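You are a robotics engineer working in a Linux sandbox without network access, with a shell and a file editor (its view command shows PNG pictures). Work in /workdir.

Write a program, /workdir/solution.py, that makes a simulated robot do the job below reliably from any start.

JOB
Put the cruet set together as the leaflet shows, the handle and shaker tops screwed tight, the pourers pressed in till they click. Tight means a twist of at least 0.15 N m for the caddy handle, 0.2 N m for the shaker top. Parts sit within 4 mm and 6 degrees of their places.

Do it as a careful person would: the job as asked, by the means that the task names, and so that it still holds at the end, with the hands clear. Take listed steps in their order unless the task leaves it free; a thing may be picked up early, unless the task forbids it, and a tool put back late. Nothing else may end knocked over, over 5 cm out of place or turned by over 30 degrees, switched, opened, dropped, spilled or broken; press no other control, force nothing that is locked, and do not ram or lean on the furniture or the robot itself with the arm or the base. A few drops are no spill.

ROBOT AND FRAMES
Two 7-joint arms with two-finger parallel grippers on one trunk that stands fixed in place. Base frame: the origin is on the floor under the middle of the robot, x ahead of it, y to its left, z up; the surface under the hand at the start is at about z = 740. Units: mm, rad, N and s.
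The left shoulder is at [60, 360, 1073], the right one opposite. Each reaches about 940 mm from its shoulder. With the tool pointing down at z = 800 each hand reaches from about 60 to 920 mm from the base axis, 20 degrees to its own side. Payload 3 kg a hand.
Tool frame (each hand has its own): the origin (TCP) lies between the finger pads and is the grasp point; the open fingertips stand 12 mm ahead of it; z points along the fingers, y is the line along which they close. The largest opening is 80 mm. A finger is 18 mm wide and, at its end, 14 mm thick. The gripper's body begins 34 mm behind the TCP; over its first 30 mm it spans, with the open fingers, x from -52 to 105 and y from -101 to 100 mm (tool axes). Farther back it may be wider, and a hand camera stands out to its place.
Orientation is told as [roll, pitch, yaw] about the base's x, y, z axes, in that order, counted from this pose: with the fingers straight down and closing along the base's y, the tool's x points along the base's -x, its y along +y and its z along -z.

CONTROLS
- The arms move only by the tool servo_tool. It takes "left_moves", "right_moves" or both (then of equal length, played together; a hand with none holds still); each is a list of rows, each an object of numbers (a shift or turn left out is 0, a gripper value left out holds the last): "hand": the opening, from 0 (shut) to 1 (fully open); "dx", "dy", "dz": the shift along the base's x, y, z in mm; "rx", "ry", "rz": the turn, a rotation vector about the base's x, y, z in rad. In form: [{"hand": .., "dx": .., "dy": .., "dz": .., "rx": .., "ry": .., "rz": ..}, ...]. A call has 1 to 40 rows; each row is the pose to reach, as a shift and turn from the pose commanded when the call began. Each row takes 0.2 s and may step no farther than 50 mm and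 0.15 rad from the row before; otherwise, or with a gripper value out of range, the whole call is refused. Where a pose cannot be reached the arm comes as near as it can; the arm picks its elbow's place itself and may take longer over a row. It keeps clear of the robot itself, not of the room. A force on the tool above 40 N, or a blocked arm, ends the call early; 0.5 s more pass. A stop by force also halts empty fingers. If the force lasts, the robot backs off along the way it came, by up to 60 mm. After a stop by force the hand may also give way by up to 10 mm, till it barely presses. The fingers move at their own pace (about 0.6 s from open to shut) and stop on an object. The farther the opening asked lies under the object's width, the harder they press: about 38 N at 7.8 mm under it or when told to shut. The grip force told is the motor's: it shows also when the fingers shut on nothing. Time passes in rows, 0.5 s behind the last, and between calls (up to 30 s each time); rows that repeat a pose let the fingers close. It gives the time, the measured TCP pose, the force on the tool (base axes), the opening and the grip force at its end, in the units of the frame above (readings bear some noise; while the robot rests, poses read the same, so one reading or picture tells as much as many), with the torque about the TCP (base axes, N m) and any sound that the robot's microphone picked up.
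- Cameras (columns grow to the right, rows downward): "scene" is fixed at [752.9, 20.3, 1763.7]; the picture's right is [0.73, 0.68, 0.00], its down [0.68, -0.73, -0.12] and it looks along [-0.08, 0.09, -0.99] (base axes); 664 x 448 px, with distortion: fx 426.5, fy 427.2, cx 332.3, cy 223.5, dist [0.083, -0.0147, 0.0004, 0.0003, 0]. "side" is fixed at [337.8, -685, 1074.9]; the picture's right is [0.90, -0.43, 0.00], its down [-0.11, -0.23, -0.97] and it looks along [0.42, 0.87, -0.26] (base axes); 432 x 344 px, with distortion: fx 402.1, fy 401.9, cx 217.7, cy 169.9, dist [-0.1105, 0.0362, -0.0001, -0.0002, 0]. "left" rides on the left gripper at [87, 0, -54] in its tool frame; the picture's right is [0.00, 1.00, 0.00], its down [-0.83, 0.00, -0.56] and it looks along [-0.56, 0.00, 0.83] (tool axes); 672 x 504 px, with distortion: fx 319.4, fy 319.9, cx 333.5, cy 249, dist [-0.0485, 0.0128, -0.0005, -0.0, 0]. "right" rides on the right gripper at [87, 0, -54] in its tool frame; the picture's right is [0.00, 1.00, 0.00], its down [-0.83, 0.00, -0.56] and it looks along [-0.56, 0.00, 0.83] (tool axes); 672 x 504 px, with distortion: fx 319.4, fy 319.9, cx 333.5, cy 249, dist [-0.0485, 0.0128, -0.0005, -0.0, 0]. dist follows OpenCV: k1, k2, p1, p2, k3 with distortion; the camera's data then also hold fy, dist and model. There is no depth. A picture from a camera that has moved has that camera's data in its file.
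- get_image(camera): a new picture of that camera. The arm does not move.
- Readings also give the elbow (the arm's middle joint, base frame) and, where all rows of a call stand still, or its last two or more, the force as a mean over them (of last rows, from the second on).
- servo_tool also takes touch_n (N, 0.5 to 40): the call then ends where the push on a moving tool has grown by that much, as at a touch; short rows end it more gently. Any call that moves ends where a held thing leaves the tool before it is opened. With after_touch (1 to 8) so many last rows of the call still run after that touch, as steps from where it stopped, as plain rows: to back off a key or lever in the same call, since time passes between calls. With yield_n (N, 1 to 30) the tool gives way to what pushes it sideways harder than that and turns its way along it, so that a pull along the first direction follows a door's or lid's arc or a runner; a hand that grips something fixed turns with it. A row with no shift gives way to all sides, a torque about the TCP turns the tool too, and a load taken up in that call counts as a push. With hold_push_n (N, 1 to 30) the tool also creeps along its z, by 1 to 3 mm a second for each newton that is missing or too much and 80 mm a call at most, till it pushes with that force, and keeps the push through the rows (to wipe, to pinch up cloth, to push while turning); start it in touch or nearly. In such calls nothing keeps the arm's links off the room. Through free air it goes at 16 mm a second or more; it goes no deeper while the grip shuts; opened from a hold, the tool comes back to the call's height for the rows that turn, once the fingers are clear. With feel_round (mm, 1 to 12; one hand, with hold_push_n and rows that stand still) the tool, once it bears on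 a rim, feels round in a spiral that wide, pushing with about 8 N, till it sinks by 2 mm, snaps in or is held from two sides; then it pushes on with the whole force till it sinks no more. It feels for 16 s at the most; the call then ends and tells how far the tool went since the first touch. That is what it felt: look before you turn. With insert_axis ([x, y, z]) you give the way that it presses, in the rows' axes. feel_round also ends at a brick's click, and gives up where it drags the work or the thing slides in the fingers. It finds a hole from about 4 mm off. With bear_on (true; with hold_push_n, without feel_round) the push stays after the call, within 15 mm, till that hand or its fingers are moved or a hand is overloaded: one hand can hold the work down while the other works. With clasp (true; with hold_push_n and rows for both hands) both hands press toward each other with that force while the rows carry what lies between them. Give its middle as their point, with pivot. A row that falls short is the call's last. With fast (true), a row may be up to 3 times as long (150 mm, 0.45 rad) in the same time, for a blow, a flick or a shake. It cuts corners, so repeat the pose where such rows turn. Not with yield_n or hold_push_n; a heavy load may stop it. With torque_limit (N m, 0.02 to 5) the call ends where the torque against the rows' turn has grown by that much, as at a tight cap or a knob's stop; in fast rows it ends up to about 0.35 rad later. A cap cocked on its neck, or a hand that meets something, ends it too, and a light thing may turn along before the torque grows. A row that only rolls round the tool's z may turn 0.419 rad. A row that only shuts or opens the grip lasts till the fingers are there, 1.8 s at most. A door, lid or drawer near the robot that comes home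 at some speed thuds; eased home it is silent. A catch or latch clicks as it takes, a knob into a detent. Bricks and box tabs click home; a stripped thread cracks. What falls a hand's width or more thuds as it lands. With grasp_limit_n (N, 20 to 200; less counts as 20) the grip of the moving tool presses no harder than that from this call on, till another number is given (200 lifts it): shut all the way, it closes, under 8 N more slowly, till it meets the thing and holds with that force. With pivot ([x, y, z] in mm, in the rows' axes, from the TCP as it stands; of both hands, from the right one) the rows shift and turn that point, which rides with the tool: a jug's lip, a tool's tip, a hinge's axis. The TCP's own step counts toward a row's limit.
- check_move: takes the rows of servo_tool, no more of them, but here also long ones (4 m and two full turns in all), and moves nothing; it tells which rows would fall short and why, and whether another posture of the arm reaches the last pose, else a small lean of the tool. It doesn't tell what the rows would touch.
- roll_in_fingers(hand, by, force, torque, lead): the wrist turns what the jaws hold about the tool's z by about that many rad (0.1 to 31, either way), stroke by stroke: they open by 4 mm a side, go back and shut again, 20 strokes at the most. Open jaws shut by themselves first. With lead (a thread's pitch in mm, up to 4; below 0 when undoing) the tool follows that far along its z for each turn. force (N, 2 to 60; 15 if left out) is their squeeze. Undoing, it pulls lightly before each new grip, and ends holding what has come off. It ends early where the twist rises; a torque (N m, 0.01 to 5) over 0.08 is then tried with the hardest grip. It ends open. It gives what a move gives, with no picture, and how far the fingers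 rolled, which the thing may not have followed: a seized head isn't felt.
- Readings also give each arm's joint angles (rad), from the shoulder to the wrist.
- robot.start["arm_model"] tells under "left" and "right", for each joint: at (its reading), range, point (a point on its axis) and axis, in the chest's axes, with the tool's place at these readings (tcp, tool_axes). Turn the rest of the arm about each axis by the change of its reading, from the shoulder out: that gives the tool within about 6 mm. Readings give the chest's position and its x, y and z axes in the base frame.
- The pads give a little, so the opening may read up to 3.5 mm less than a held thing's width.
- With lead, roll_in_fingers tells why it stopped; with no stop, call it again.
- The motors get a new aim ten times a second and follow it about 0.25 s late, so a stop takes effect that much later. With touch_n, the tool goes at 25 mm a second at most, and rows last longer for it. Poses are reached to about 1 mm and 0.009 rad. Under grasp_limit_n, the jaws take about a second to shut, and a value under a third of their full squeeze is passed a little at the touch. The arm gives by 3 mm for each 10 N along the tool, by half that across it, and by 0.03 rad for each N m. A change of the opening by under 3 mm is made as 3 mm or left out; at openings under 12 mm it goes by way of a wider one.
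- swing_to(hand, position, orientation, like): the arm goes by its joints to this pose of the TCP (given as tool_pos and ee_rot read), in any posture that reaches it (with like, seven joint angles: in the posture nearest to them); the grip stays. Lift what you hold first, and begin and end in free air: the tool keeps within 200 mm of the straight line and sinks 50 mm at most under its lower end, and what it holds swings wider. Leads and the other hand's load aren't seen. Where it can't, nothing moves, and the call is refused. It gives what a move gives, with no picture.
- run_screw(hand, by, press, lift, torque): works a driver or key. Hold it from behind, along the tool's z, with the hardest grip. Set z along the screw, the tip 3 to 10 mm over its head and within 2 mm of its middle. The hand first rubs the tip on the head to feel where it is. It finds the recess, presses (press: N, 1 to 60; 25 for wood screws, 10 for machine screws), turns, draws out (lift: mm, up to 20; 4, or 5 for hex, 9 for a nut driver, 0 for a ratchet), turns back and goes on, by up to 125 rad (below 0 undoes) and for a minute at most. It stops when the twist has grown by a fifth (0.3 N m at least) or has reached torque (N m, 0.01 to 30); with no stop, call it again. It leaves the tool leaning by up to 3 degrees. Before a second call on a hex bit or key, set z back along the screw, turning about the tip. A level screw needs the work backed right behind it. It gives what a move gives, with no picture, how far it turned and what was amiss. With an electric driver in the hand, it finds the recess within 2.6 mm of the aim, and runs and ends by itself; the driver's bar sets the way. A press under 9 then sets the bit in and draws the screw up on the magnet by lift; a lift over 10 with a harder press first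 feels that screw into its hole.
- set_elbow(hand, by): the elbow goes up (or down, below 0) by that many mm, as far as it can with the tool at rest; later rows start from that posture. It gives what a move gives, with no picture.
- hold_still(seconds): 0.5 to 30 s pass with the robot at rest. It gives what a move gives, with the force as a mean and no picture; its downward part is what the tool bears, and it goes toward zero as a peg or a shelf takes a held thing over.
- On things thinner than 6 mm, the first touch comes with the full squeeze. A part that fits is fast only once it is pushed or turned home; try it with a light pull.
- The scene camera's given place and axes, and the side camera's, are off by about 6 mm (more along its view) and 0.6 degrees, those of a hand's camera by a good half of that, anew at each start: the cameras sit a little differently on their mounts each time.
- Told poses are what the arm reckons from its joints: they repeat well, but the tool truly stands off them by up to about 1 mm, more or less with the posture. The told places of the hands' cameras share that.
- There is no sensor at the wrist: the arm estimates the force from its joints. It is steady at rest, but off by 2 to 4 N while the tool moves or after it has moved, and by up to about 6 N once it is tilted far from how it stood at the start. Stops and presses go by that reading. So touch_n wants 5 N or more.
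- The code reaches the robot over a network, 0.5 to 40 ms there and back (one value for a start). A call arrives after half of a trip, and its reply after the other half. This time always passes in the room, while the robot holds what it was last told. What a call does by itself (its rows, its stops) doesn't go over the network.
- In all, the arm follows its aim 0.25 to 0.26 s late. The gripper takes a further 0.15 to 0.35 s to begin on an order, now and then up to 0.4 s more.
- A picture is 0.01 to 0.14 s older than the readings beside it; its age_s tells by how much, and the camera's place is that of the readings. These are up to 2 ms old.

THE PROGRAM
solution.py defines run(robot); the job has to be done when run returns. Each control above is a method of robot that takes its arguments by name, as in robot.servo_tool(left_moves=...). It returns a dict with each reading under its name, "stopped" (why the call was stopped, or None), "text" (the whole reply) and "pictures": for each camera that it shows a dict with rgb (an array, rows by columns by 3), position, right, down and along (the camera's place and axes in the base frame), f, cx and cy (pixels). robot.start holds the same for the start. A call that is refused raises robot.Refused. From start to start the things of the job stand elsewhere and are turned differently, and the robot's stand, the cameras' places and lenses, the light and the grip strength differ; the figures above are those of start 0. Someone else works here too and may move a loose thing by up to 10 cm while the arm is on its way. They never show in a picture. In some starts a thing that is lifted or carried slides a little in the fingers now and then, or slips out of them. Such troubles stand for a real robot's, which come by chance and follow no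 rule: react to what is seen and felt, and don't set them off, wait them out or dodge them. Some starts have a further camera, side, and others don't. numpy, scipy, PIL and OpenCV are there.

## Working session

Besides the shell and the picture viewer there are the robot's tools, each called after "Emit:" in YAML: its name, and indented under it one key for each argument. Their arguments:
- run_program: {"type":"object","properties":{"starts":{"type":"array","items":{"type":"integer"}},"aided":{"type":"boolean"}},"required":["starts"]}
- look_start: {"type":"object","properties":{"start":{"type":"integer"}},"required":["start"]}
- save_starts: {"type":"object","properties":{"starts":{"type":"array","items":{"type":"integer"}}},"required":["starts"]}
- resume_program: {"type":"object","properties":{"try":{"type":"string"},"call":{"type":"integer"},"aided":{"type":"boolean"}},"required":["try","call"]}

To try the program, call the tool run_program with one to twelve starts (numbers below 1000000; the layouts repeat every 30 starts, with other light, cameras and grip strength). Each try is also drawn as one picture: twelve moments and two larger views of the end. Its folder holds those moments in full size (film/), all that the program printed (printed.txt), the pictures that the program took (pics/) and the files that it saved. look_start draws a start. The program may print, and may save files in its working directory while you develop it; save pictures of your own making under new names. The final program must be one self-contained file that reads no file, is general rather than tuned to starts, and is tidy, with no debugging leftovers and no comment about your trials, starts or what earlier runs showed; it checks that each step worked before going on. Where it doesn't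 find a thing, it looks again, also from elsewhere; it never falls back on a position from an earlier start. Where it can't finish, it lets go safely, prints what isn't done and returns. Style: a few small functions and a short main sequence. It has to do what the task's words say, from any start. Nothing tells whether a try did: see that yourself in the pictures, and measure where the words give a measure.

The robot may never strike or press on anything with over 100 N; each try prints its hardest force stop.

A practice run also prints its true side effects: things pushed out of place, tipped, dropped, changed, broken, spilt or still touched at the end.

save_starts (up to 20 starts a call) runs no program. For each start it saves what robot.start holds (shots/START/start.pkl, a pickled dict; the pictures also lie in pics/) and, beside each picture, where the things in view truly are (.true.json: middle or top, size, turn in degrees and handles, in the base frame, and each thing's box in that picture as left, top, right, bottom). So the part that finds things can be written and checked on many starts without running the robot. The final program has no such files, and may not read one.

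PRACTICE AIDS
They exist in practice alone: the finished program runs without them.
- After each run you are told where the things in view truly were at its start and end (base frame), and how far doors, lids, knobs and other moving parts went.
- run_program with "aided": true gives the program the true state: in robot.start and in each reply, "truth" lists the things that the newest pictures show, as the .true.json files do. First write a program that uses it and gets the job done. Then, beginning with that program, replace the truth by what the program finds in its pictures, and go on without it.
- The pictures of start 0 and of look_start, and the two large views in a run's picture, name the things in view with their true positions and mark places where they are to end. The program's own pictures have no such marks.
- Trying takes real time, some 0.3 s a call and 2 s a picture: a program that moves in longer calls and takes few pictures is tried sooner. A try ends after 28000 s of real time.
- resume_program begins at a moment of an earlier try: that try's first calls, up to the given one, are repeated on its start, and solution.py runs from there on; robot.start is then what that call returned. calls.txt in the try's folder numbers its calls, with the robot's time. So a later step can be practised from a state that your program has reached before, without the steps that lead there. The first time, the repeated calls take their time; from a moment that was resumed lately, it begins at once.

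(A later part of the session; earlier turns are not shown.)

```bash
cd /workdir && ls && cat build.sh && wc -l p_*.py && cat p_job.py
```

```text
build.sh
data.py
devlib.py
drops.py
e1.py
e10.py
e11.py
e12.py
e13.py
e14.py
e2.py
e3.py
e4.py
e5.py
e6.py
e7.py
e8.py
e9.py
fitdim.py
hooks.py
log.txt
mk.sh
mkdrops.py
mock.py
mont.py
mounts.pkl
old
old_vision.py
p_arm.py
p_job.py
p_job_partial.py
p_vision.py
pics
rl.py
runs
shots
solution.py
start0
stop_early.py
t1.py
t10.py
t11.py
t12.py
t13.py
t14.py
t15.py
t16.py
t17.py
t18.py
t19.py
t2.py
t20.py
t21.py
t22.py
t23.py
t24.py
t25.py
t26.py
t27.py
t3.py
t4.py
t5.py
t6.py
t7.py
t8.py
t9.py
t_list.py
tools.py
v
#!/bin/bash
cd /workdir
if [ "$1" = dev ]; then shift; cat p_vision.py p_arm.py p_job.py "$@" > solution.py; else cat p_vision.py p_arm.py p_job.py | grep -v '# dev$' > solution.py; fi
python3 -c "import solution" && wc -l solution.py
  233 p_arm.py
  523 p_job.py
   78 p_job_partial.py
  279 p_vision.py
 1113 total


# ---------------------------------------------------------------- finding

STILL_THERE = 0.22      # the agreement from which a part counts as being where it is expected

# The middles of three overlapping stretches of the table, which are searched for the parts.
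AHEAD, TO_THE_LEFT, TO_THE_RIGHT = (np.array([x, y, TABLE]) for x, y in ((670, 50), (700, 300), (700, -220)))

# Where the hand stands to look at a thing: how far short of it, how far swung round it, and how high.
FAR_STATIONS = [(200, 0, 1080), (170, -0.7, 980), (170, 0.7, 980)]
NEAR_STATIONS = [(0, 0, 950), (0, 0, 830), (0, -1.5, 860), (0, 1.5, 860)]


def standing(kind):
    return [spin(yaw) for yaw in np.arange(-kind.period / 2, kind.period / 2, 0.14)] or [spin(0)]


def calibrate(arm, base, stations, radius):
    """Finds the base, and from pictures of it from several sides, how the hand's camera truly sits."""
    for first in range(3):
        views = [arm.look_at(base.place, *stations[first])]
        score, place, turn = search(views, BASE, level(base.place, TABLE), radius, standing(BASE))
        if score < BASE.seen:
            continue
        base.place = place
        views += [arm.look_at(place, *station) for k, station in enumerate(stations) if k != first]
        place, turn, change = refine(views, BASE, place, turn, (10, 10, 0, 0, 0, 0.1), (16, 12, 8, 4, 2, 2, 2),
                                     mount_freedom=(5, 5, 5, 0.01, 0.01, 0.01))
        scores = [match([View(view.data, arm.mount + change)], BASE, place, turn) for view in views]
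        log(" calibrate", arm.name, place, np.array(scores), (arm.mount + change) * [1, 1, 1, 57, 57, 57])  # dev
        if min(scores) > BASE.seen:
            base.place, base.turn, arm.mount = place, turn, arm.mount + change
            return
    raise Trouble("the base is not to be seen")


def postures(part, centre, radius, parts):
    """The ways in which the part may rest round a centre: each a level patch (middle, radius) for its foot, and turns."""
    kind, (base, plate) = part.kind, parts[:2]
    if not part.handled or kind is BASE:
        return [(level(centre, kind.floor), radius, standing(kind))]
    rises = (16, 58)[:1 + plate.seated] if span(base.place - centre) < radius + 80 else ()
    on_caddy = [(level(base.place, TABLE + rise), 80) for rise in rises]
    floors = [(level(centre, floor), radius) for floor in {kind.floor, TABLE, TABLE + 5}] + on_caddy
    beds = [(level(centre, TABLE + 2), radius)] + on_caddy[1:]
    quarters = [[spin(yaw, np.pi / 2) for yaw in yaws] for yaws in np.arange(64).reshape(4, 16) * np.pi / 32]
    return ([(*floor, standing(kind)) for floor in floors] +
            [(middle + kind.girth * UP, size, lying) for middle, size in beds for lying in quarters if kind.waist])


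def sighted(views, part, options, others):
    """Searches the pictures for the part in these postures, away from the others; tells whether it was found."""
    taken = [p.middle for p in others if not p.kind.period]
    score, place, turn = max((search(views, part.kind, *option, taken) for option in options), key=lambda found: found[0])
    log(" sighted", part.name, options[0][1], round(score, 2), place, turn.apply(UP))  # dev
    if score > part.kind.seen:
        part.place, part.turn = place, turn
        if part.kind is JAR and part.lying:
            part.place, part.turn = end_for_end(views, place, turn)
    return score > part.kind.seen


def locate(arm, wanted, centre, radius, parts):
    """Finds the wanted parts round a centre, looking again from other sides and then all round it if need be.

    The loose parts beside them are checked as well, so that none is taken for another. Clear glass comes last.
    """
    ring = [centre + 170 * heading(angle) for angle in np.arange(6) * np.pi / 3]
    looks = [(centre, radius, 0.5, 0), (centre, radius, 0.5, 0.6), (centre, max(radius, 130), 0, 0)]
    looks += [(place, 130, 0.5, 0) for place in ring if place[0] > 320 and 330 < span(place - arm.shoulder) < 830]
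    for middle, scope, back, swing in looks:
        views = [arm.look_at(middle, back * scope, swing + side, min(850 + 0.8 * scope, 1090)) for side in (-0.4, 0.4)]
        known = [p for p in parts if p.place is not None and not (p in wanted and p.handled)]
        missing = [p for p in wanted if p not in known]
        missing += [p for p in known if not p.seated and span(p.middle - middle) < 120
                    and not sighted(views, p, [(level(p.middle, p.place[2]), 6, [p.turn])], [])]
        for part in sorted(missing, key=lambda p: (p.kind is JAR, p in wanted)):
            area = (middle, scope) if part in wanted else (part.middle, 110)
            others = [p for p in parts if p.place is not None and p not in missing]
            if sighted(views, part, postures(part, *area, parts), others):
                missing.remove(part)
        wanted = [p for p in wanted if p in missing]
        if not wanted:
            return
    raise Trouble(f"the {wanted[0].name} is not to be seen")


def measure(views, part, freedom, reaches=(8, 4, 2, 2), least=STILL_THERE):
    """Sharpens the part's place by the pictures; the newest of them must show it there."""
    place, turn, _ = refine(views, part.kind, part.place, part.turn, freedom, reaches)
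    score = match(views[-1:], part.kind, place, turn)
    log("   measure", part.name, round(score, 2), place, place - part.place, np.degrees((turn * part.turn.inv()).as_rotvec()))  # dev
    if score < least:
        raise Trouble(f"the {part.name} is not where it was")
    part.place, part.turn = place, turn


def measure_load(arm):
    """Sees how the held part sits in the fingers now, for it may have slid down in them."""
    part, view = arm.load, arm.look()
    places = part.place + np.outer(np.arange(-10, 6, 0.25), UP)
    part.place = places[agreement(view, part.kind, places, part.turn).argmax()]
    freedom = (0.4, 0.4, 1, 0.01, 0.01, 0.02 * bool(part.kind.period))
    measure([view], part, freedom, (6, 3, 2, 2))
    log("   slid", part.place - places[40])  # dev
    arm.take(part)


def find_caddy(arm, base, plate):
    """Measures the caddy's place and turn, by the plate once that is on; returns the pictures that show it."""
    frames = [(PLATE, 50)] * plate.handled + [(BASE, 0)] * (not plate.fast)
    for height, swings in ((965, (1.4, -0.2)), (1000, (1.0, -0.6)), (1050, (0.6, -0.9))):
        views, found = [arm.look_at(base.place, height - 965, swing * arm.side, height) for swing in swings], []
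        for radius in (10, 160):
            found += [search(views, kind, level(base.place, TABLE + rise), radius, [t * base.turn for t in standing(kind)])
                      for kind, rise in frames]
            score, place, turn = max(found, key=lambda f: f[0])
            if score > PLATE.seen:
                break
        log(" caddy", round(score, 2), place, np.degrees(turn.as_rotvec()))  # dev
        if score > 0.3:
            moved = span(place - base.place)
            base.place, base.turn = level(place, TABLE), spin(turn.as_euler("xyz")[2])
            if moved < 25:
                return views
    raise Trouble("the caddy is not to be seen")


def sits(views, part):
    """Whether the pictures show the part on its seat. Notes its place if they do."""
    kind = part.kind
    freedom = (1.5, 1.5, 2 * (kind.entry < 40), 0, 0, 0.03 * bool(kind.period))
    place, turn, _ = refine(views, kind, part.rest, part.host.turn, freedom, (6, 3, 2, 2))
    score, off = match(views, kind, place, turn), place - part.seat
    part.seated = score > (STILL_THERE if part.seated else kind.seen) and span(off) < 4 and -4 < off[2] < 4 + kind.proud
    part.fast &= part.seated and off[2] < 4
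    log("   seat", part.name, round(score, 2), off, np.degrees(turn.as_rotvec()), part.seated, part.fast)  # dev
    if part.seated:
        part.place, part.turn = place, part.host.turn
    return part.seated


def inspect(arm, part, parts):
    """Measures the caddy, and sees whether the part sits on it; if it doesn't, measures the vessel that it goes on."""
    views = find_caddy(arm, *parts[:2])
    for p in parts[1:]:
        if p.seated:
            p.place, p.turn = p.rest, p.host.turn
    if not (part.handled and sits(views, part)) and not part.host.kind.period:
        sits(views, part.host)


# ---------------------------------------------------------------- handling

def fan(yaw):
    """Yaws all round, the nearest to this one first."""
    return yaw + np.array(sorted(np.arange(-15, 16) * 0.2, key=abs))


def clearest(arm, poses, opening, parts):
    """The first of the poses that leaves the hand room among the parts, or else the one that leaves the most."""
    points = hand_points(opening)
    return max(poses, key=lambda pose: (arm.can_twist_to(pose), min(np.maximum(*gaps(points, pose, parts)).min(), 9)))


def grasp(arm, part, poses, parts):
    """Comes down to the clearest of the poses, following the part by eye on the way, and shuts the fingers on it."""
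    kind, views = part.kind, []
    opening = part.grip_width + (13 if part.lying else 22)
    floor = max(part.grip_point[2] - kind.girth, TABLE) if part.lying else min(part.place[2], TABLE + 5)
    poses = [level(pose, pose[2] + max(floor + 2.5 - lowest(pose), 0)) for pose in poses]
    pose = clearest(arm, poses, opening, [p for p in parts if p is not part])
    arm.travel(aloft(pose))
    arm.grip(opening)
    above = 28 + (kind.girth if part.lying else kind.height - kind.grip)
    for rises in ([max(arm.pose[2] - pose[2], above)], [above], [12, 9, 6, 4, 2, 0]):
        if arm.move(*(level(pose, pose[2] + rise) for rise in rises), slack=8, touch_n=8):
            pose[2] = max(pose[2], arm.pose[2] - rises[-1]) + 1.5
        views.append(arm.look())
        measure(views, part, leeway(kind, part.turn), least=STILL_THERE if rises[-1] else 0)    # at last it is in shadow
        pose[:2] = part.grip_point[:2]
    if np.linalg.norm((pose - arm.pose)[:3]) > 1:
        arm.move(pose, touch_n=8)
    arm.grip(0)
    log(" grasp", part.name, arm.reply["time"], arm.pose, arm.read("gripper_width"), arm.read("finger_force"))  # dev
    part.handled, part.seated = True, False
    if abs(arm.read("gripper_width") - part.grip_width) > 3 + 2 * part.lying:
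        raise Trouble(f"the fingers missed the {part.name}")
    across = turn_of(arm.pose).apply([0, 1, 0])
    part.place = part.place + across * ((arm.pose[:3] - part.grip_point) @ across)
    if not kind.period and not part.lying:
        part.turn = spin(pose[5])
    arm.take(part)


def pick(arm, part, parts, yaws=fan(0)):
    """Takes a part from above: the plate through its two big holes, a lying part round its waist."""
    if part.kind is PLATE:
        poses = [arm.posed(part.grip_point, part.turn * spin(yaw)) for yaw in (np.pi / 4, -3 * np.pi / 4)]
    else:
        yaws = azimuth(part.axis) + np.array([0, np.pi]) if part.lying else yaws
        poses = [arm.over(part.grip_point, yaw) for yaw in yaws]
    grasp(arm, part, poses, parts)


def carry(arm, places, turn, parts):
    """Carries the held part over these places in short, careful steps, no higher than the things on the way call for."""
    part = arm.load
    points = np.vstack([hand_points(arm.width), arm.hold[0] + arm.hold[1].apply(part.kind.bulk)])
    others = [p for p in parts if p is not part]

    def clearing(pose):
        aside, above = gaps(points, pose, others)
        return pose[2] + max(SKIM - lowest(pose, points), 7 - above[aside < 10].min(initial=np.inf))

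    way = [level(pose, 0) for pose in (arm.pose, *(arm.bringing(place, turn) for place in places))]
    for pose in way[1:-1]:
        pose[5] += arm.twist(way[-1]) - arm.twist(pose)
    way = way[:1] + subdivide(way, 12)
    heights = [clearing(pose) for pose in way]
    log(" carry", part.name, arm.reply["time"], np.round(heights[::2]).astype(int), way[-1])  # dev
    for k in range(0, len(way), 2):
        height = max(heights[k:k + 3])
        if not -15 < height - arm.pose[2] < 2:
            arm.move(level(arm.pose, height))
        height = max(height, arm.pose[2])
        if arm.move(*(level(pose, height) for pose in way[k + 1:k + 3]), touch_n=10):
            raise Trouble(f"the {part.name} met something on the way")


def set_down(arm, place, turn, entry=0.0):
    """Lines the held part up just over the rim of its place and lowers it till it rests there."""
    part, play = arm.load, 2.5 + entry / 10
    for attempt in range(9):
        start = place + 0.55 * np.sqrt(attempt) * heading(2.4 * attempt) + (entry + 3) * UP
        arm.move(level(arm.pose, max(arm.pose[2], arm.bringing(start, turn)[2])))
        measure_load(arm)
        for share in (1, 1 / 2, 1 / 3):
            arm.move(arm.pose + share * (arm.bringing(start, turn) - arm.pose), touch_n=8)
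        touched = arm.sink(entry + 7 + play, 8)
        log(" set_down", part.name, arm.reply["time"], touched, part.place - place)  # dev
        if touched and abs(part.place[2] - place[2]) < play:
            return
    raise Trouble(f"the {part.name} does not go into its place")


def let_go(arm):
    """Opens the fingers a little, and takes the hand straight up."""
    arm.grip(arm.read("gripper_width") + 16)
    arm.move(aloft(arm.pose))


def put_down(arm):
    """Lowers the held part till it touches, and lets go of it."""
    arm.load = None
    arm.sink(lowest(arm.pose) - TABLE, 6)
    let_go(arm)


def put_aside(arm, turn, parts):
    """Puts the held part down on the arm's spare spot."""
    carry(arm, [arm.spare - turn.apply(arm.load.kind.height / 2 * UP)], turn, parts)
    put_down(arm)


def stand_up(arm, part, parts):
    """Lays a fallen part where there is room, and takes it there at a slant so that the hand can turn it upright.

    A tall part is then stood on the table and taken from above; a short one stays in the slanted hand.
    """
    yaw = azimuth(arm.spare - arm.shoulder) - arm.side * np.pi / 2
    part.tries += 1
    pick(arm, part, parts)
    part.tries = 0
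    put_aside(arm, spin(yaw - azimuth(part.axis)) * part.turn, parts)
    locate(arm, [part], arm.spare, 70, parts)
    if part.lying and abs(wrap(azimuth(part.axis) - yaw)) > 0.7:
        raise Trouble(f"the {part.name} does not lie as it was laid")
    if part.lying:
        grasp(arm, part, [arm.posed(part.grip_point + 5 * UP, spin(azimuth(part.axis), 0.7))], parts)
        if part.kind.waist > 55:
            put_aside(arm, spin(yaw), parts)
            locate(arm, [part], arm.spare, 70, parts)
    if not arm.load and part.lying:
        raise Trouble(f"the {part.name} does not stand")


def recover(arm, parts):
    """Puts aside what the hand still holds, or else down where it is, and takes the hand away."""
    for way_out in (lambda: put_aside(arm, arm.load.turn, parts), lambda: put_down(arm), lambda: let_go(arm)):
        with suppress(Trouble, arm.robot.Refused):
            way_out() if arm.load else let_go(arm)
            return arm.unwind()


# ---------------------------------------------------------------- fastening

def regrip(arm, part, yaw):
    """Opens the fingers round a seated part, turns the hand to the yaw and takes the part anew."""
    height = part.seat[2] + part.kind.grip + 1.5
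    arm.grip(part.kind.width + 12)
    arm.move(arm.over(level(part.place, height), yaw))
    measure([arm.look()], part, (1, 1, 2, 0, 0, 0))
    pose = arm.over(level(part.place, height), yaw)
    if span(pose - arm.pose) > 0.7 or abs(pose[2] - arm.pose[2]) > 2:
        arm.move(pose)
    arm.grip(0)
    if abs(arm.read("gripper_width") - part.kind.width) > 3:
        raise Trouble(f"the fingers missed the {part.name}")


def stroke(arm, part, arc, push, torque):
    """Pushes on the held part and turns it clockwise; returns the angle turned and whether the torque stopped it."""
    before = arm.pose[5]
    if push > 15:
        arm.servo([{"dz": -0.08 * push * k} for k in (1, 2, 3)])
    rows = [{"rz": -float(angle)} for angle in [0] * 4 + list(np.linspace(0, arc, int(arc / 0.14) + 2)[1:])]
    stopped = arm.servo(rows, hold_push_n=push, torque_limit=torque)
    log("   stroke", arm.reply["time"], push, round(before - arm.pose[5], 2), torque, arm.pose, arm.read("ft_force"), arm.read("moment"))  # dev
    angle, pressed = before - arm.pose[5], arm.read("ft_force")[2]
    if pressed > 4:
        arm.servo([{"dz": 0.35 * float(pressed)}])
    part.place = level(arm.pose[:3], part.place[2])
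    return angle, "torque" in (stopped or "")


def screw(arm, part, yaw, arc, thread, firm):
    """Runs the held part down its thread, then tightens it under a firm push till the torque has stopped it twice.

    A stop eases the twist again, so the last strokes go on till the fingers or the jar slip.
    """
    arm.load, stops, pulled_up = None, 0, 0.0
    for _ in range(32):
        if part.wound < thread:
            angle, stopped = stroke(arm, part, min(arc, thread - part.wound + 0.2), 9, 0.35)
            part.wound += max(angle, 0.4 * stopped)
        else:
            angle, stopped = stroke(arm, part, 0.5, firm, 0.3 if stops < 2 else 0.9)
            pulled_up += angle * (stops >= 2)
            stops += stopped
        if pulled_up > 0.85:
            return
        regrip(arm, part, yaw)
    raise Trouble(f"the {part.name} does not come tight")


def press(arm, part):
    """Presses the held part home till it clicks; if the fingers slide, their tips press on its shoulder."""
    arm.load = None
    for force, on_shoulder in ((22, False), (30, False), (30, True), (39, True)):
        if "snap" in arm.reply["text"]:
            return
        if on_shoulder:
            arm.grip(part.kind.width + 12)
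            arm.move(level(arm.pose, part.seat[2] + 42))
            arm.grip(12)
        arm.sink(force * 0.5 + 6, force, step=0.8)
    if "snap" not in arm.reply["text"]:
        raise Trouble(f"the {part.name} does not click")


# ---------------------------------------------------------------- the job

def list_parts():
    """The parts in the leaflet's order."""
    base = Part("base", BASE)
    plate = Part("gallery plate", PLATE, base, (0, 0, 50))
    handle = Part("handle", HANDLE, plate, (0, 0, 8))
    jars = [Part(f"{name} jar", JAR, plate, (39 * s, 39 * s, -34)) for name, s in (("first", 1), ("second", -1))]
    tops = [Part(f"top of the {jar.name}", TOP, jar, (0, 0, 79)) for jar in jars]
    bottles = [Part("oil bottle", OIL, plate, (-39, 39, -34)), Part("vinegar bottle", VINEGAR, plate, (39, -39, -34))]
    pourers = [Part(f"pourer of the {bottle.name}", POURER, bottle, (0, 0, 108)) for bottle in bottles]
    return [base, plate, handle, *jars, *tops, *bottles, *pourers]


def survey(left, right, parts):
    """Finds every part; returns a free spot between the robot and the trays."""
    base, plate, handle = parts[:3]
    jars, tops, bottles, pourers = (parts[k:k + 2] for k in (3, 5, 7, 9))
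    base.place = AHEAD
    for arm, other in ((right, left), (left, right)):
        other.park()
        calibrate(arm, base, FAR_STATIONS, 300)
    locate(left, [plate, handle], TO_THE_LEFT, 300, parts)
    locate(left, pourers, plate.place + (60, 0, 0), 130, parts)
    left.park()
    locate(right, tops + bottles, TO_THE_RIGHT, 300, parts)
    locate(right, jars, np.mean([p.place for p in tops + bottles], axis=0), 130, parts)
    for pair in (jars, tops, pourers):
        pair[0].place, pair[1].place = sorted((p.place for p in pair), key=lambda place: abs(place[1] - base.place[1]))
    spot = np.array([min(p.place[0] for p in tops) - 180, 0, TABLE])
    for arm in (left, right):
        arm.spare = spot + (-10, 280 * arm.side, 0)
    return spot


def facing(arm, place):
    """The caddy's yaw at which this arm's wrist has the range to turn both shaker tops."""
    return azimuth(place - arm.shoulder) - 1.6


def place_base(left, right, parts, spot):
    """Sets the base down on the free spot with a corner to the front, and calibrates both cameras on it."""
    base, yaw = parts[0], facing(right, spot) + 0.12
    arm, other = sorted((left, right), key=lambda a: span(base.place - a.shoulder))
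    other.park()
    locate(arm, [base], base.place, 130, parts)
    if span(base.place - spot) > 15:
        pick(arm, base, parts)
        turn = spin(wrap(yaw - base.turn.as_rotvec()[2], np.pi / 2)) * base.turn
        carry(arm, [spot + (20, base.place[1], 0), spot], turn, parts)
        set_down(arm, spot, turn)
        let_go(arm)
    calibrate(arm, base, NEAR_STATIONS, 130)
    arm.park()
    calibrate(other, base, NEAR_STATIONS, 130)
    base.turn = spin(yaw + wrap(base.turn.as_rotvec()[2] - yaw, np.pi / 2))
    base.seated = base.fast = True


def move_caddy(arm, spot, swing, parts):
    """Lifts the caddy a little by its handle, brings it to the spot, turns it and sets it down again."""
    base, handle = parts[0], parts[2]
    pick(arm, handle, parts, fan(1.4 - swing / 2))
    arm.load, handle.seated = None, True
    lifted = arm.pose + (0, 0, 10, 0, 0, 0)
    there = np.array([*spot[:2], *lifted[2:]])
    arm.move(lifted)
    arm.move(there, there + (0, 0, 0, 0, 0, swing), touch_n=12)
    arm.sink(16, 6)
    let_go(arm)
    base.place, base.turn = spot, spin(swing) * base.turn


def working_yaws(arm, part, centre):
    """The yaws in which the hand may hold a part on its seat; for a part that is turned, where each stroke begins."""
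    if part.kind is HANDLE:
        return [azimuth(part.seat - arm.shoulder) + 1.4]
    return [azimuth(part.seat - centre) + 0.55] if part.kind in (JAR, TOP) else fan(0)


def bring(arm, part, parts):
    """Fetches the part and sets it on its seat, coming round the caddy from the side; the hand still holds it."""
    base, kind = parts[0], part.kind
    locate(arm, [part], part.middle, 130, parts)
    if part.lying:
        stand_up(arm, part, parts)
    if not arm.load:
        pick(arm, part, parts)
    rest, part.wound = part.rest, 0.0
    if kind is PLATE:
        own = part.turn.as_euler("xyz")[2]
        yaws = own + wrap(base.turn.as_rotvec()[2] - own, np.pi) + np.array([0, np.pi])
    else:
        yaws = fan(azimuth(rest - arm.shoulder) - 2 * arm.side) if part.lying else working_yaws(arm, part, base.place)
    poses = [arm.bringing(rest, spin(yaw)) for yaw in yaws]
    turn = turn_of(clearest(arm, poses, kind.width + 16, [p for p in parts if p not in (part, part.host)])) * arm.hold[1]
    side = azimuth(part.place - base.place)
    if span(rest - base.place) > 20:
        outward = azimuth(rest - base.place)
        side = outward + np.clip(wrap(side - outward), -1, 1)
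    carry(arm, [base.place + (200 if kind is PLATE else 130) * heading(side), rest], turn, parts)
    set_down(arm, rest, turn, kind.entry)
    part.seated = True


def fit(left, right, part, parts, spot):
    """Brings the part to its seat if it is not there, fastens it, and sees that it sits."""
    base, kind = parts[0], part.kind
    arm, other = (left, right) if kind in (PLATE, HANDLE, POURER) else (right, left)
    other.park()
    log("=====", part.name, arm.reply["time"])  # dev
    inspect(arm, part, parts)
    astray, swing = span(base.place - spot) > 25, wrap(facing(right, spot) - base.turn.as_rotvec()[2])
    if kind is PLATE and astray and not part.handled:
        base.fast = False
    elif kind in (JAR, TOP) and (astray or abs(swing) > 0.38):
        move_caddy(arm, spot, swing, parts)
        inspect(arm, part, parts)
    if not part.host.fast:
        raise Trouble(f"the {part.host.name} has left its place")
    if not part.seated:
        bring(arm, part, parts)
    yaws = working_yaws(arm, part, base.place)
    if kind.proud and (not arm.load or abs(arm.pose[4]) > 0.6):
        let_go(arm)
        pick(arm, part, parts, yaws)
    if kind is HANDLE:
        screw(arm, part, yaws[0], arc=3.0, thread=6.1 * 2 * np.pi, firm=12)
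    elif kind is TOP:
        screw(arm, part, yaws[0], arc=1.1, thread=1.5 * 2 * np.pi, firm=22)
    elif kind is POURER:
        press(arm, part)
    let_go(arm)
    part.seated = part.fast = True
    inspect(arm, part, parts)
    if not part.fast:
        raise Trouble(f"the {part.name} does not sit in its place")


def run(robot):
    left, right = Arm(robot, "left"), Arm(robot, "right")
    parts, spot = list_parts(), None
    while (part := next((p for p in parts if not p.fast), None)) and part.setbacks < 10:
        try:
            if spot is None:
                spot = survey(left, right, parts)
            elif part.kind is BASE:
                place_base(left, right, parts, spot)
            else:
                fit(left, right, part, parts, spot)
        except (Trouble, robot.Refused) as trouble:
            print("Trouble:", trouble)
            log("TROUBLE", trouble)  # dev
            part.setbacks, part.handled, part.fast = part.setbacks + 1, True, False
            for arm in (left, right):
                recover(arm, parts)
    for arm in (left, right):
        with suppress(Trouble, robot.Refused):
            arm.park()
    undone = [part.name for part in parts if not part.fast]
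    print("Not done: " + ", ".join(undone) if undone else "The cruet set is assembled.")
```

```bash
cd /workdir && cat p_vision.py
```

```text
"""Assembles the cruet set: base, gallery plate, handle, jars, shaker tops, bottles, pourers.

Lengths are in mm and angles in rad. A part's place is the middle of its foot. A hand's pose is
[x, y, z, roll, pitch, yaw]; with all angles at zero the fingers point down and the camera is at the back.
"""
from contextlib import suppress
from dataclasses import dataclass

import cv2
import numpy as np
from scipy.spatial.distance import cdist
from scipy.spatial.transform import Rotation as Rot

UP = np.array([0.0, 0.0, 1.0])
TABLE = 740.0
np.set_printoptions(precision=2, suppress=True, linewidth=200, legacy="1.25")  # dev
log = lambda *a, f=open("log.txt", "w", buffering=1): print(*a, file=f)  # dev


def heading(angle):
    return np.array([np.cos(angle), np.sin(angle), 0.0])


def azimuth(vector):
    return np.arctan2(vector[1], vector[0])


def span(vector):
    return np.hypot(vector[0], vector[1])


def wrap(angle, period=2 * np.pi):
    return (angle + period / 2) % period - period / 2


def spin(yaw, pitch=0.0):
    return Rot.from_euler("ZY", [yaw, pitch])


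# ---------------------------------------------------------------- shapes

def solid(profile, half=0.0, at=(0.0, 0.0), spacing=3.0):
    """Edge points of a (radius, height) profile swept round an axis, or round a square of that half width.

    A row holds the place, the edge's direction, the normals of its two faces, and 1 for a crease.
    """
    profile = np.array(profile, float)
    steps = np.diff(profile, axis=0)
    faces = steps[:, ::-1] * [1, -1] / np.hypot(*steps.T)[:, None]
    centre, rows = np.array([*at, 0.0]), []

    def normal(face, angle):
        return face[0] * heading(angle) + face[1] * UP

    for (r, z), below, above in zip(profile[1:-1], faces, faces[1:]):
        count = max(3, round(r * np.pi / 2 / spacing))
        for side in np.arange(4) * np.pi / 2:
            out, along = heading(side), heading(side + np.pi / 2)
            rim = [(half * out + s * along, side) for s in np.arange(spacing / 2 - half, half, spacing)]
            rim += [(half * (out + along), side + (k + 0.5) / count * np.pi / 2) for k in range(count)]
            rows += [[*(centre + p + r * heading(a) + z * UP), *heading(a + np.pi / 2),
                      *normal(below, a), *normal(above, a), below @ above < 0.86] for p, a in rim]
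    for start, step, face in zip(profile, steps, faces):
        count = round(abs(step[1]) / spacing) if face[0] > 0 and not half else 0
        for r, z in (start + step * (k + 0.5) / count for k in range(count)):
            rows += [[*(centre + r * heading(a) + z * UP), *normal(step / np.hypot(*step), a),
                      *normal(face, a - np.pi / 24), *normal(face, a + np.pi / 24), 0]
                     for a in np.arange(24) * np.pi / 12]
    return np.array(rows)


def bore(radius, height, at):
    return solid([(radius + 5, height), (radius, height), (radius, 0), (radius + 5, 0)], at=at, spacing=4)


@dataclass(eq=False)
class Kind:
    """What is known of one sort of part."""
    edges: np.ndarray
    floor: float                # height of its foot as it is laid out
    grip: float                 # height over the foot at which it is taken
    width: float                # the opening when it is held there
    entry: float = 0.0          # how far its foot sinks from the rim of its seat to where it rests
    proud: float = 0.0          # how far it sinks from there as it is fastened
    waist: float = 0.0          # where along it it is taken when it lies
    seen: float = 0.36          # the agreement with a picture from which it counts as found
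    tint: tuple = (-1, 1, -1)   # least and most red over green, least green over blue
    period: float = 0.0         # the turn after which it looks the same; 0 if it is round
    profile: np.ndarray = None

    def __post_init__(self):
        self.height, self.girth = self.edges[:, 2].max(), span(self.edges.T).max()
        filled = np.vstack([self.edges[:, :3] * (k, k, 1) for k in np.linspace(1, 0, 8)])
        self.bulk = filled[np.unique(np.round(filled / 8), axis=0, return_index=True)[1]]


def turned(profile, mouth, **facts):
    top = profile[-1][1]
    edges = solid([(0, 0), *profile, (mouth, top)] + [(mouth, top - 1)] * (mouth > 0))
    return Kind(edges, profile=np.array(profile, float), **facts)


BASE = Kind(np.vstack([solid([(0, 0), (30, 0), (30, 16), (0, 16)], half=45, spacing=4),
                       solid([(12, 16), (12, 50), (0, 50)], spacing=6), solid([(3, 58), (3, 68), (0, 68)], spacing=5)]),
            floor=TABLE, grip=46, width=23.5, seen=0.6, tint=(-0.01, 0.09, 0.07), period=np.pi / 2)
PLATE = Kind(np.vstack([solid([(0, 0), (28.7, 0), (28.7, 7.4), (0, 7.4)], half=43.3, spacing=4),
                        bore(24.2, 7, (-39, 39)), bore(24.2, 7, (39, -39)), bore(20, 7, (39, 39)), bore(20, 7, (-39, -39))]),
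             floor=755, grip=5, width=65, entry=8, seen=0.55, tint=(0.06, 1, 0.06), period=np.pi)
HANDLE = turned([(10.5, 0), (10.5, 13), (6, 20), (6, 95), (14.5, 99), (14.5, 113), (10, 118)], 0,
                floor=745, grip=106.5, width=28.8, entry=4, proud=6, waist=106, tint=(0, 1, 0.05))
JAR = turned([(16, 0), (19, 3), (19, 74.5), (15, 78.5), (15, 90)], 13,
             floor=745, grip=75, width=37.3, entry=42, waist=66, seen=0.38)
TOP = turned([(19, 0), (19, 14.8), (16.1, 18)], 1.4, floor=745, grip=15, width=37, entry=7, proud=4, waist=15, seen=0.5)
OIL, VINEGAR = (turned([(21, 0), (23, 2), (23, 85), (18.5, 94), (11.5, 105.5), (11.5, 122)], 8,
                       floor=745, grip=118, width=22.5, entry=42, waist=80, seen=0.42, tint=tint)
                for tint in ((-1, -0.05, 0.1), (0, 1, 0.08)))
POURER = turned([(6.5, 0), (8, 14), (11.5, 14), (11.5, 23), (9, 25), (4.5, 25), (2.5, 56)], 1.6,
                floor=747, grip=28, width=21.6, entry=12.6, proud=1.4, waist=27, seen=0.3)


# ---------------------------------------------------------------- seeing

class View:
    """One picture, with the camera's place corrected by the mount's measured shift and turn."""

    def __init__(self, data, mount=np.zeros(6)):
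        self.data, self.mount = data, np.array(mount, float)
        self.axes = np.array([data["right"], data["down"], data["along"]], float)
        self.eye = data["position"] + self.mount[:3] @ self.axes
        self.rgb = cv2.GaussianBlur(data["rgb"].astype(np.float32), (0, 0), 0.7)
        self.rgb *= 100 / np.median(self.rgb.max(axis=2))
        gx, gy = (cv2.Sobel(self.rgb, cv2.CV_32F, *d, scale=1 / 8) for d in ((1, 0), (0, 1)))
        xx, yy, xy = (cv2.GaussianBlur(g.sum(2), (0, 0), 0.9) for g in (gx * gx, gy * gy, gx * gy))
        strength = xx + yy + 3 * np.median(xx + yy) + 1.5
        self.grain = np.dstack([xx - yy, 2 * xy]) / strength[..., None]

    def project(self, points, mount=None):
        mount = self.mount if mount is None else mount
        axes = Rot.from_rotvec(mount[3:]).as_matrix() @ self.axes
        q = (points - (self.data["position"] + mount[:3] @ self.axes)) @ axes.T
        depth = np.maximum(q[..., 2], 1.0)
        x, y = np.clip(q[..., 0] / depth, -2, 2), np.clip(q[..., 1] / depth, -2, 2)
        k1, k2, p1, p2, k3 = self.data.get("dist", np.zeros(5))
        r = x * x + y * y
        scale = 1 + r * (k1 + r * (k2 + r * k3))
        u = x * scale + 2 * p1 * x * y + p2 * (r + 2 * x * x)
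        v = y * scale + 2 * p2 * x * y + p1 * (r + 2 * y * y)
        return np.stack([self.data["f"] * u + self.data["cx"],
                         self.data.get("fy", self.data["f"]) * v + self.data["cy"]], -1)

    def outline(self, kind, place, turn):
        """The part's edge points that the camera sees, with their unit normals in the picture."""
        eye = turn.inv().apply(self.eye - place)
        first, second = (((eye - kind.edges[:, :3]) * kind.edges[:, k:k + 3]).sum(1) > 0 for k in (6, 9))
        seen = kind.edges[(first != second) | (first & (kind.edges[:, 12] > 0))]
        if kind.profile is not None:
            rays = seen[:, :3] + np.geomspace(0.01, 0.4, 16)[:, None, None] * (eye - seen[:, :3])
            girth = np.interp(rays[..., 2], kind.profile[:, 1], kind.profile[:, 0], 0, 0)
            seen = seen[(np.hypot(rays[..., 0], rays[..., 1]) > girth - 0.7).all(0)]
        points = place + turn.apply(seen[:, :3])
        along = self.project(points + 0.1 * turn.apply(seen[:, 3:6])) - self.project(points)
        return seen[:, :3], along[:, ::-1] * [1, -1] / (np.hypot(*along.T)[:, None] + 1e-12)


def sample(image, pixels):
    return cv2.remap(image, pixels.astype(np.float32), None, cv2.INTER_LINEAR, borderMode=cv2.BORDER_CONSTANT)


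def agreement(view, kind, places, turn, grain=None, most=1000):
    """How well the picture's edges run along the part's outline, at each of some neighbouring places."""
    points, normals = view.outline(kind, places.mean(0), turn)
    some = np.linspace(0, len(points) - 1, min(most, len(points))).astype(int)
    found = sample(view.grain if grain is None else grain, view.project(places[:, None] + turn.apply(points[some])))
    nx, ny = normals[some].T
    return (found[..., 0] * (nx * nx - ny * ny) + found[..., 1] * 2 * nx * ny).mean(1)


def match(views, kind, place, turn):
    return np.mean([agreement(view, kind, place[None], turn)[0] for view in views])


def nearest_edges(view, pixels, normals, reach):
    """For each point the distance along its normal to the best edge within reach, and that edge's weight."""
    steps = np.arange(-reach - 1, reach + 1.01, 0.5)
    colours = sample(view.rgb, pixels[:, None] + steps[None, :, None] * normals[:, None])
    slope = np.linalg.norm(colours[:, 2:] - colours[:, :-2], axis=2)
    peak = (slope[:, 1:-1] >= slope[:, :-2]) & (slope[:, 1:-1] > slope[:, 2:])
    merit = peak * slope[:, 1:-1] * np.exp(-(steps[2:-2] / reach) ** 2)
    rows, best = np.arange(len(pixels)), merit.argmax(1)
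    left, mid, right = (slope[rows, best + k] for k in range(3))
    offset = steps[best + 2] + 0.25 * (right - left) / np.maximum(2 * mid - left - right, 1e-6)
    inside = (colours.sum(2) > 0).all(1) & (merit.max(1) > 0)
    return np.where(inside, offset, 0), inside * mid ** 2 / (mid ** 2 + 30)


def refine(views, kind, place, turn, freedom, reaches, mount_freedom=(0,) * 6):
    """Fits the part's outline to the pictures' edges; returns its place and turn, and the change of the mount.

    A freedom tells how far each of three shifts and three turns may well be off.
    """
    scale = np.array([*freedom, *mount_freedom], float)
    free = np.eye(12)[scale > 0] * scale
    x = np.zeros(len(free))

    def state(x):
        change = x @ free
        return place + change[:3], Rot.from_rotvec(change[3:6]) * turn, change[6:]

    def pixels(view, points, x):
        p, r, mount = state(x)
        return view.project(p + r.apply(points), view.mount + mount)

    for reach in reaches:
        slopes, gaps, weights = [], [], []
        for view in views:
            points, normals = view.outline(kind, *state(x)[:2])
            now = pixels(view, points, x)
            gap, weight = nearest_edges(view, now, normals, reach)
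            slopes.append(np.array([((pixels(view, points, x + d) - now) * normals).sum(1) / 1e-3
                                    for d in 1e-3 * np.eye(len(x))]).T)
            gaps.append(gap)
            weights.append(weight)
        slopes, gaps, weights = np.vstack(slopes), np.hstack(gaps), np.hstack(weights)
        step = np.zeros(len(x))
        for spread in np.geomspace(reach, max(0.4, reach / 5), 8):
            w = weights / (1 + ((gaps - slopes @ step) / spread) ** 2) ** 2
            step = np.linalg.solve(slopes.T @ (w[:, None] * slopes) + np.eye(len(x)), slopes.T @ (w * gaps) - x)
        x = x + step
    return state(x)


def tinted(view, kind, places, turn):
    """Whether the picture has the part's colour where the part would be, at each place."""
    probes = ([28 * heading(a) + 10 * UP for a in np.arange(4) * np.pi / 2] if kind.period
              else np.outer([0.4, 0.6, 0.7, 0.9], kind.height * UP))
    colour = np.median(sample(view.rgb, view.project(places[:, None] + turn.apply(probes))), axis=1)
    red, green, blue = colour.T / np.maximum(colour.sum(1), 1)
    return (kind.tint[0] < red - green) & (red - green < kind.tint[1]) & (green - blue > kind.tint[2]) & (green > 0)


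def end_for_end(views, place, turn):
    """A lying jar's outline fits either way round: returns the place and turn with the neck where the thread shows."""
    def texture(height):
        spots = place + turn.apply([(0, y, height + z) for y in range(-12, 13, 3) for z in range(-3, 4)])
        return sum(np.linalg.norm(sample(view.grain, view.project(spots[None])), axis=2).mean() for view in views)

    return (place, turn) if texture(85) > texture(-8) else (place + turn.apply(77.5 * UP), spin(np.pi) * turn)


def leeway(kind, turn):
    """How far a resting part may be off in a fit; one that stands on its foot keeps to its floor."""
    if kind is PLATE or turn.apply(UP)[2] < 0.7:
        return 3, 3, 2, 0.04, 0.04, 0.1
    return 3, 3, 0, 0, 0, 0.1 * bool(kind.period)


def search(views, kind, centre, radius, turns, taken=(), step=3.0):
    """The best match (agreement, place, turn) of a part whose foot is level with the centre, off the taken places."""
    grains = [cv2.GaussianBlur(v.grain, (0, 0), 0.4 * step * v.data["f"] / np.linalg.norm(v.eye - centre)) for v in views]
    side = np.arange(-7.5, 8) * step
    tile = np.array([(x, y, 0) for x in side for y in side])
    ticks = np.arange(-np.ceil(radius / 16 / step), np.ceil(radius / 16 / step) + 1) * 16 * step
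    rough = []
    for middles in (centre + tile + (x, y, 0) for x in ticks for y in ticks):
        free = span((middles - centre).T) <= radius
        for place in taken:
            free &= span((middles - place).T) > 22
        for turn in turns if free.any() else ():
            places = middles[free] - turn.apply(kind.height / 2 * UP) * [1, 1, 0]
            places = places[np.any([tinted(view, kind, places, turn) for view in views], axis=0)]
            if len(places):
                scores = sum(agreement(view, kind, places, turn, grain, most=90) for view, grain in zip(views, grains))
                rough.append((scores.max(), places[scores.argmax()], turn))
    found = [(0.0, centre, turns[0])]
    for _, place, turn in sorted(rough, key=lambda m: -m[0])[:8]:
        place, turn, _ = refine(views, kind, place, turn, leeway(kind, turn), (6, 3, 2, 2))
        found.append((match(views, kind, place, turn), place, turn))
    log("   search", [(round(m[0], 2), *m[1].round()) for m in sorted(found, key=lambda m: -m[0])[:4]])  # dev
    return max(found, key=lambda m: m[0])
```

```bash
cd /workdir && cat p_arm.py
```

```text
# ---------------------------------------------------------------- moving

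ALOFT = 933.0       # what is higher than this clears every part
SKIM = 768.0        # what is higher than this clears the trays


class Trouble(Exception):
    """A step did not go as it should."""


@dataclass(eq=False)
class Part:
    name: str
    kind: Kind
    host: "Part" = None         # the part that it goes on
    offset: tuple = (0, 0, 0)   # its place on the host
    place: np.ndarray = None
    turn: Rot = Rot.identity()
    handled: bool = False       # it has left the place where it was laid out
    seated: bool = False
    tries: int = 0              # how often the hand has reached for it since it fell over
    wound: float = 0.0          # how far it has been turned on its thread
    fast: bool = False
    setbacks: int = 0

    @property
    def seat(self):
        return self.host.place + self.host.turn.apply(self.offset)

    @property
    def rest(self):
        """Its seat, or just over it as long as it is not fastened."""
        return self.seat + self.kind.proud * (not self.fast) * UP

    @property
    def axis(self):
        return self.turn.apply(UP)

    @property
    def middle(self):
        return self.place + self.axis * self.kind.height / 2

    @property
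    def lying(self):
        return self.axis[2] < 0.7

    @property
    def grip_at(self):
        """Where along its axis it is taken; a lying part is tried at another spot each time."""
        if not self.lying:
            return self.kind.grip
        return np.clip(self.kind.waist + (0, -25, 28)[max(self.tries - 1, 0) % 3], 2, self.kind.height - 2)

    @property
    def grip_point(self):
        return self.place + self.axis * self.grip_at

    @property
    def grip_width(self):
        if not self.lying:
            return self.kind.width
        return 2 * np.interp(self.grip_at + np.arange(-9, 10), *self.kind.profile.T[::-1]).max() - 1


def turn_of(pose):
    return Rot.from_euler("xyz", pose[3:])


def hand_points(opening):
    """Points that fill the hand's body, its front box, its camera and its fingers, in the hand's axes."""
    boxes = [(-20, 20, -101, 101, 34, 64), (30, 52, -20, 20, 45, 83), (-110, -72, -20, 20, 48, 85)]
    boxes += [(-9, 9, side * opening / 2, side * (opening / 2 + thick), low, high)
              for side in (-1, 1) for thick, low, high in ((14, -12, 8), (28, 8, 34))]
    grids = (np.meshgrid(*(np.linspace(a, b, int(abs(b - a) / 11) + 2) for a, b in zip(box[::2], box[1::2]))) for box in boxes)
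    return np.vstack([np.reshape(grid, (3, -1)).T for grid in grids])


def level(pose, height):
    return np.array([*pose[:2], height, *pose[3:]])


def lowest(pose, points=hand_points(0)):
    return pose[2] + turn_of(pose).apply(points)[:, 2].min()


def aloft(pose):
    """The pose raised, if need be, till the empty hand clears every part."""
    return level(pose, pose[2] + max(ALOFT - lowest(pose), 0))


def gaps(points, pose, parts):
    """From each of the hand's points to each point of the parts nearby: how far aside it is, and how far above."""
    near = [p for p in parts if span(p.middle - pose[:3]) < 230]
    cloud = np.vstack([np.zeros((1, 3))] + [p.place + p.turn.apply(p.kind.bulk) for p in near])
    points = pose[:3] + turn_of(pose).apply(points)
    return cdist(points[:, :2], cloud[:, :2]), points[:, 2:] - cloud[:, 2]


def subdivide(poses, step):
    """The straight way from the first pose through the others, in steps of one row."""
    path = []
    for a, b in zip(poses, poses[1:]):
        count = int(np.ceil(max(np.linalg.norm((b - a)[:3]) / step, np.linalg.norm((b - a)[3:]) / 0.13) - 1e-6))
        path += [a + (b - a) * (k + 1) / count for k in range(count)]
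    return path


class Arm:
    def __init__(self, robot, name):
        self.robot, self.name, self.reply = robot, name, robot.start
        self.side = 1 if name == "left" else -1
        self.shoulder = np.array([60.0, 360.0 * self.side, 1073.0])
        self.home = np.array([400.0, 420.0 * self.side, 1050.0, 0, 0, 0])
        self.mount = np.zeros(6)
        self.load = None        # the held part
        self.hold = None        # its place and turn in the hand's axes
        self.width = 0.0        # the opening at which it was taken
        self.spare = None       # a free spot of the table on this arm's side

    def read(self, what):
        return np.array(self.reply[f"{self.name}_{what}"])

    def posed(self, place, turn):
        """The pose, with its yaw counted within the range of this arm's wrist."""
        roll, pitch, yaw = turn.as_euler("xyz")
        return np.array([*place, roll, pitch, wrap(yaw + 1.3 * self.side) - 1.3 * self.side])

    @property
    def pose(self):
        return self.posed(self.read("tool_pos"), Rot.from_euler("xyz", self.read("ee_rot")))

    def over(self, point, yaw):
        """The pose with the fingers down at a point; they lean outward where the arm would fall short."""
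        return self.posed(point, spin(yaw, -np.clip((span(point - self.shoulder) - 770) / 200, 0, 0.6)))

    def bringing(self, place, turn):
        """The pose that brings the held part to this place and turn."""
        hand = turn * self.hold[1].inv()
        return self.posed(place - hand.apply(self.hold[0]), hand)

    def twist(self, pose):
        """The yaw of the hand against the arm."""
        return pose[5] - azimuth(pose[:3] - self.shoulder)

    def can_twist_to(self, pose):
        return -3.4 < self.side * self.twist(pose) < 1.8

    def servo(self, rows, **options):
        self.reply = self.robot.servo_tool(**{f"{self.name}_moves": rows}, **options)
        if self.reply["stopped"] or "heard" in self.reply["text"]:  # dev
            log("   stop", self.reply["time"], self.pose, self.read("ft_force"), self.reply["stopped"], [l for l in self.reply["text"].split("\n") if "heard" in l])  # dev
        if self.load:
            pose, part = self.pose, self.load
            part.place, part.turn = pose[:3] + turn_of(pose).apply(self.hold[0]), turn_of(pose) * self.hold[1]
            if abs(self.read("gripper_width") - self.width) > 3:
                part.place = part.place - (part.kind.height - part.kind.grip + 12) * UP
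                self.take(part if self.read("gripper_width") > 3 else None)
                raise Trouble(f"the {part.name} slipped in the fingers")
        return self.reply["stopped"]

    def play(self, poses, **options):
        """Runs through the poses, one to a row; returns why the call was stopped, if it was."""
        now = self.pose
        changes = ([*(pose - now)[:3], *(turn_of(pose) * turn_of(now).inv()).as_rotvec()] for pose in poses)
        return self.servo([dict(zip(("dx", "dy", "dz", "rx", "ry", "rz"), map(float, c))) for c in changes], **options)

    def move(self, *poses, slack=4.0, **options):
        """Goes straight through the poses, making good a miss once; tells whether a touch stopped it near the last."""
        path, stopped, may_miss = subdivide([self.pose, *poses], 40), None, True
        while path:
            turns = np.cumsum([0] + [np.linalg.norm((b - a)[3:]) for a, b in zip(path, path[1:])])
            count = min(39, np.searchsorted(turns, 2.9))
            rows, path = path[:count], path[count:]
            stopped = self.play(rows + rows[-1:], **options)
            miss = np.abs(self.pose - rows[-1])
            if miss[:3].max() > (slack if stopped else 4) or miss[3:].max() > 0.08:
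                log("   miss", self.pose, rows[-1], [l for l in self.reply["text"].split("\n") if "reach" in l or "joint an" in l and self.name in l])  # dev
                if stopped or not may_miss:
                    raise Trouble(f"the {self.name} hand " + ("met something" if stopped else "fell short"))
                path, may_miss = subdivide([self.pose, rows[-1]], 40) + path, False
        return bool(stopped)

    def travel(self, pose):
        """Takes the empty hand to a pose by way of the free air over the parts."""
        self.move(aloft(self.pose), aloft(pose), pose)

    def sink(self, depth, force, step=2.0):
        """Goes straight down till the push has grown by the force; tells whether it has."""
        count = min(int(np.ceil(depth / step)), 38)
        return bool(self.servo([{"dz": -depth * min(k / count, 1)} for k in range(1, count + 3)], touch_n=force))

    def grip(self, opening):
        """Opens or shuts the fingers, a second time if a stop has halted them."""
        if opening:
            self.load = None
        rows = [{"hand": min(opening / 80, 1.0)}]
        if self.servo(rows):
            self.servo(rows)

    def take(self, part):
        """Notes how the part sits in the hand."""
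        back = turn_of(self.pose).inv()
        self.load, self.width = part, self.read("gripper_width")
        self.hold = part and (back.apply(part.place - self.pose[:3]), back * part.turn)

    def park(self):
        if np.abs(self.pose - self.home).max() > 5:
            self.travel(self.home)

    def unwind(self):
        """Swings the empty hand home, into the arm's usual posture."""
        if np.abs(self.pose - self.home).max() > 5:
            self.move(level(0.75 * self.pose + 0.25 * self.home, 1080))
            self.reply = self.robot.swing_to(hand=self.name, position=self.home[:3].tolist(), orientation=[0, 0, 0],
                                             like=[0, 0, 0, 2.5, 0, 0.8, 0])

    def look(self):
        """A picture from the hand's camera, whose place is reckoned from the TCP so that the two agree."""
        reply = self.robot.get_image(camera=self.name)
        data = reply["pictures"][self.name]
        position = self.pose[:3] - np.dot([42.0, 93.5], [data["down"], data["along"]])
        note(self, reply)  # dev
        return View({**data, "position": position}, self.mount)

    def look_at(self, centre, back, swing, height):
        """A picture taken short of a place, swung round it from the side of the shoulder."""
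        yaw = azimuth(centre - self.shoulder) + swing
        self.travel(self.over(np.array([*(centre - back * heading(yaw))[:2], height]), yaw))
        if self.read("gripper_width") < 75:
            self.grip(80)
        return self.look()
```

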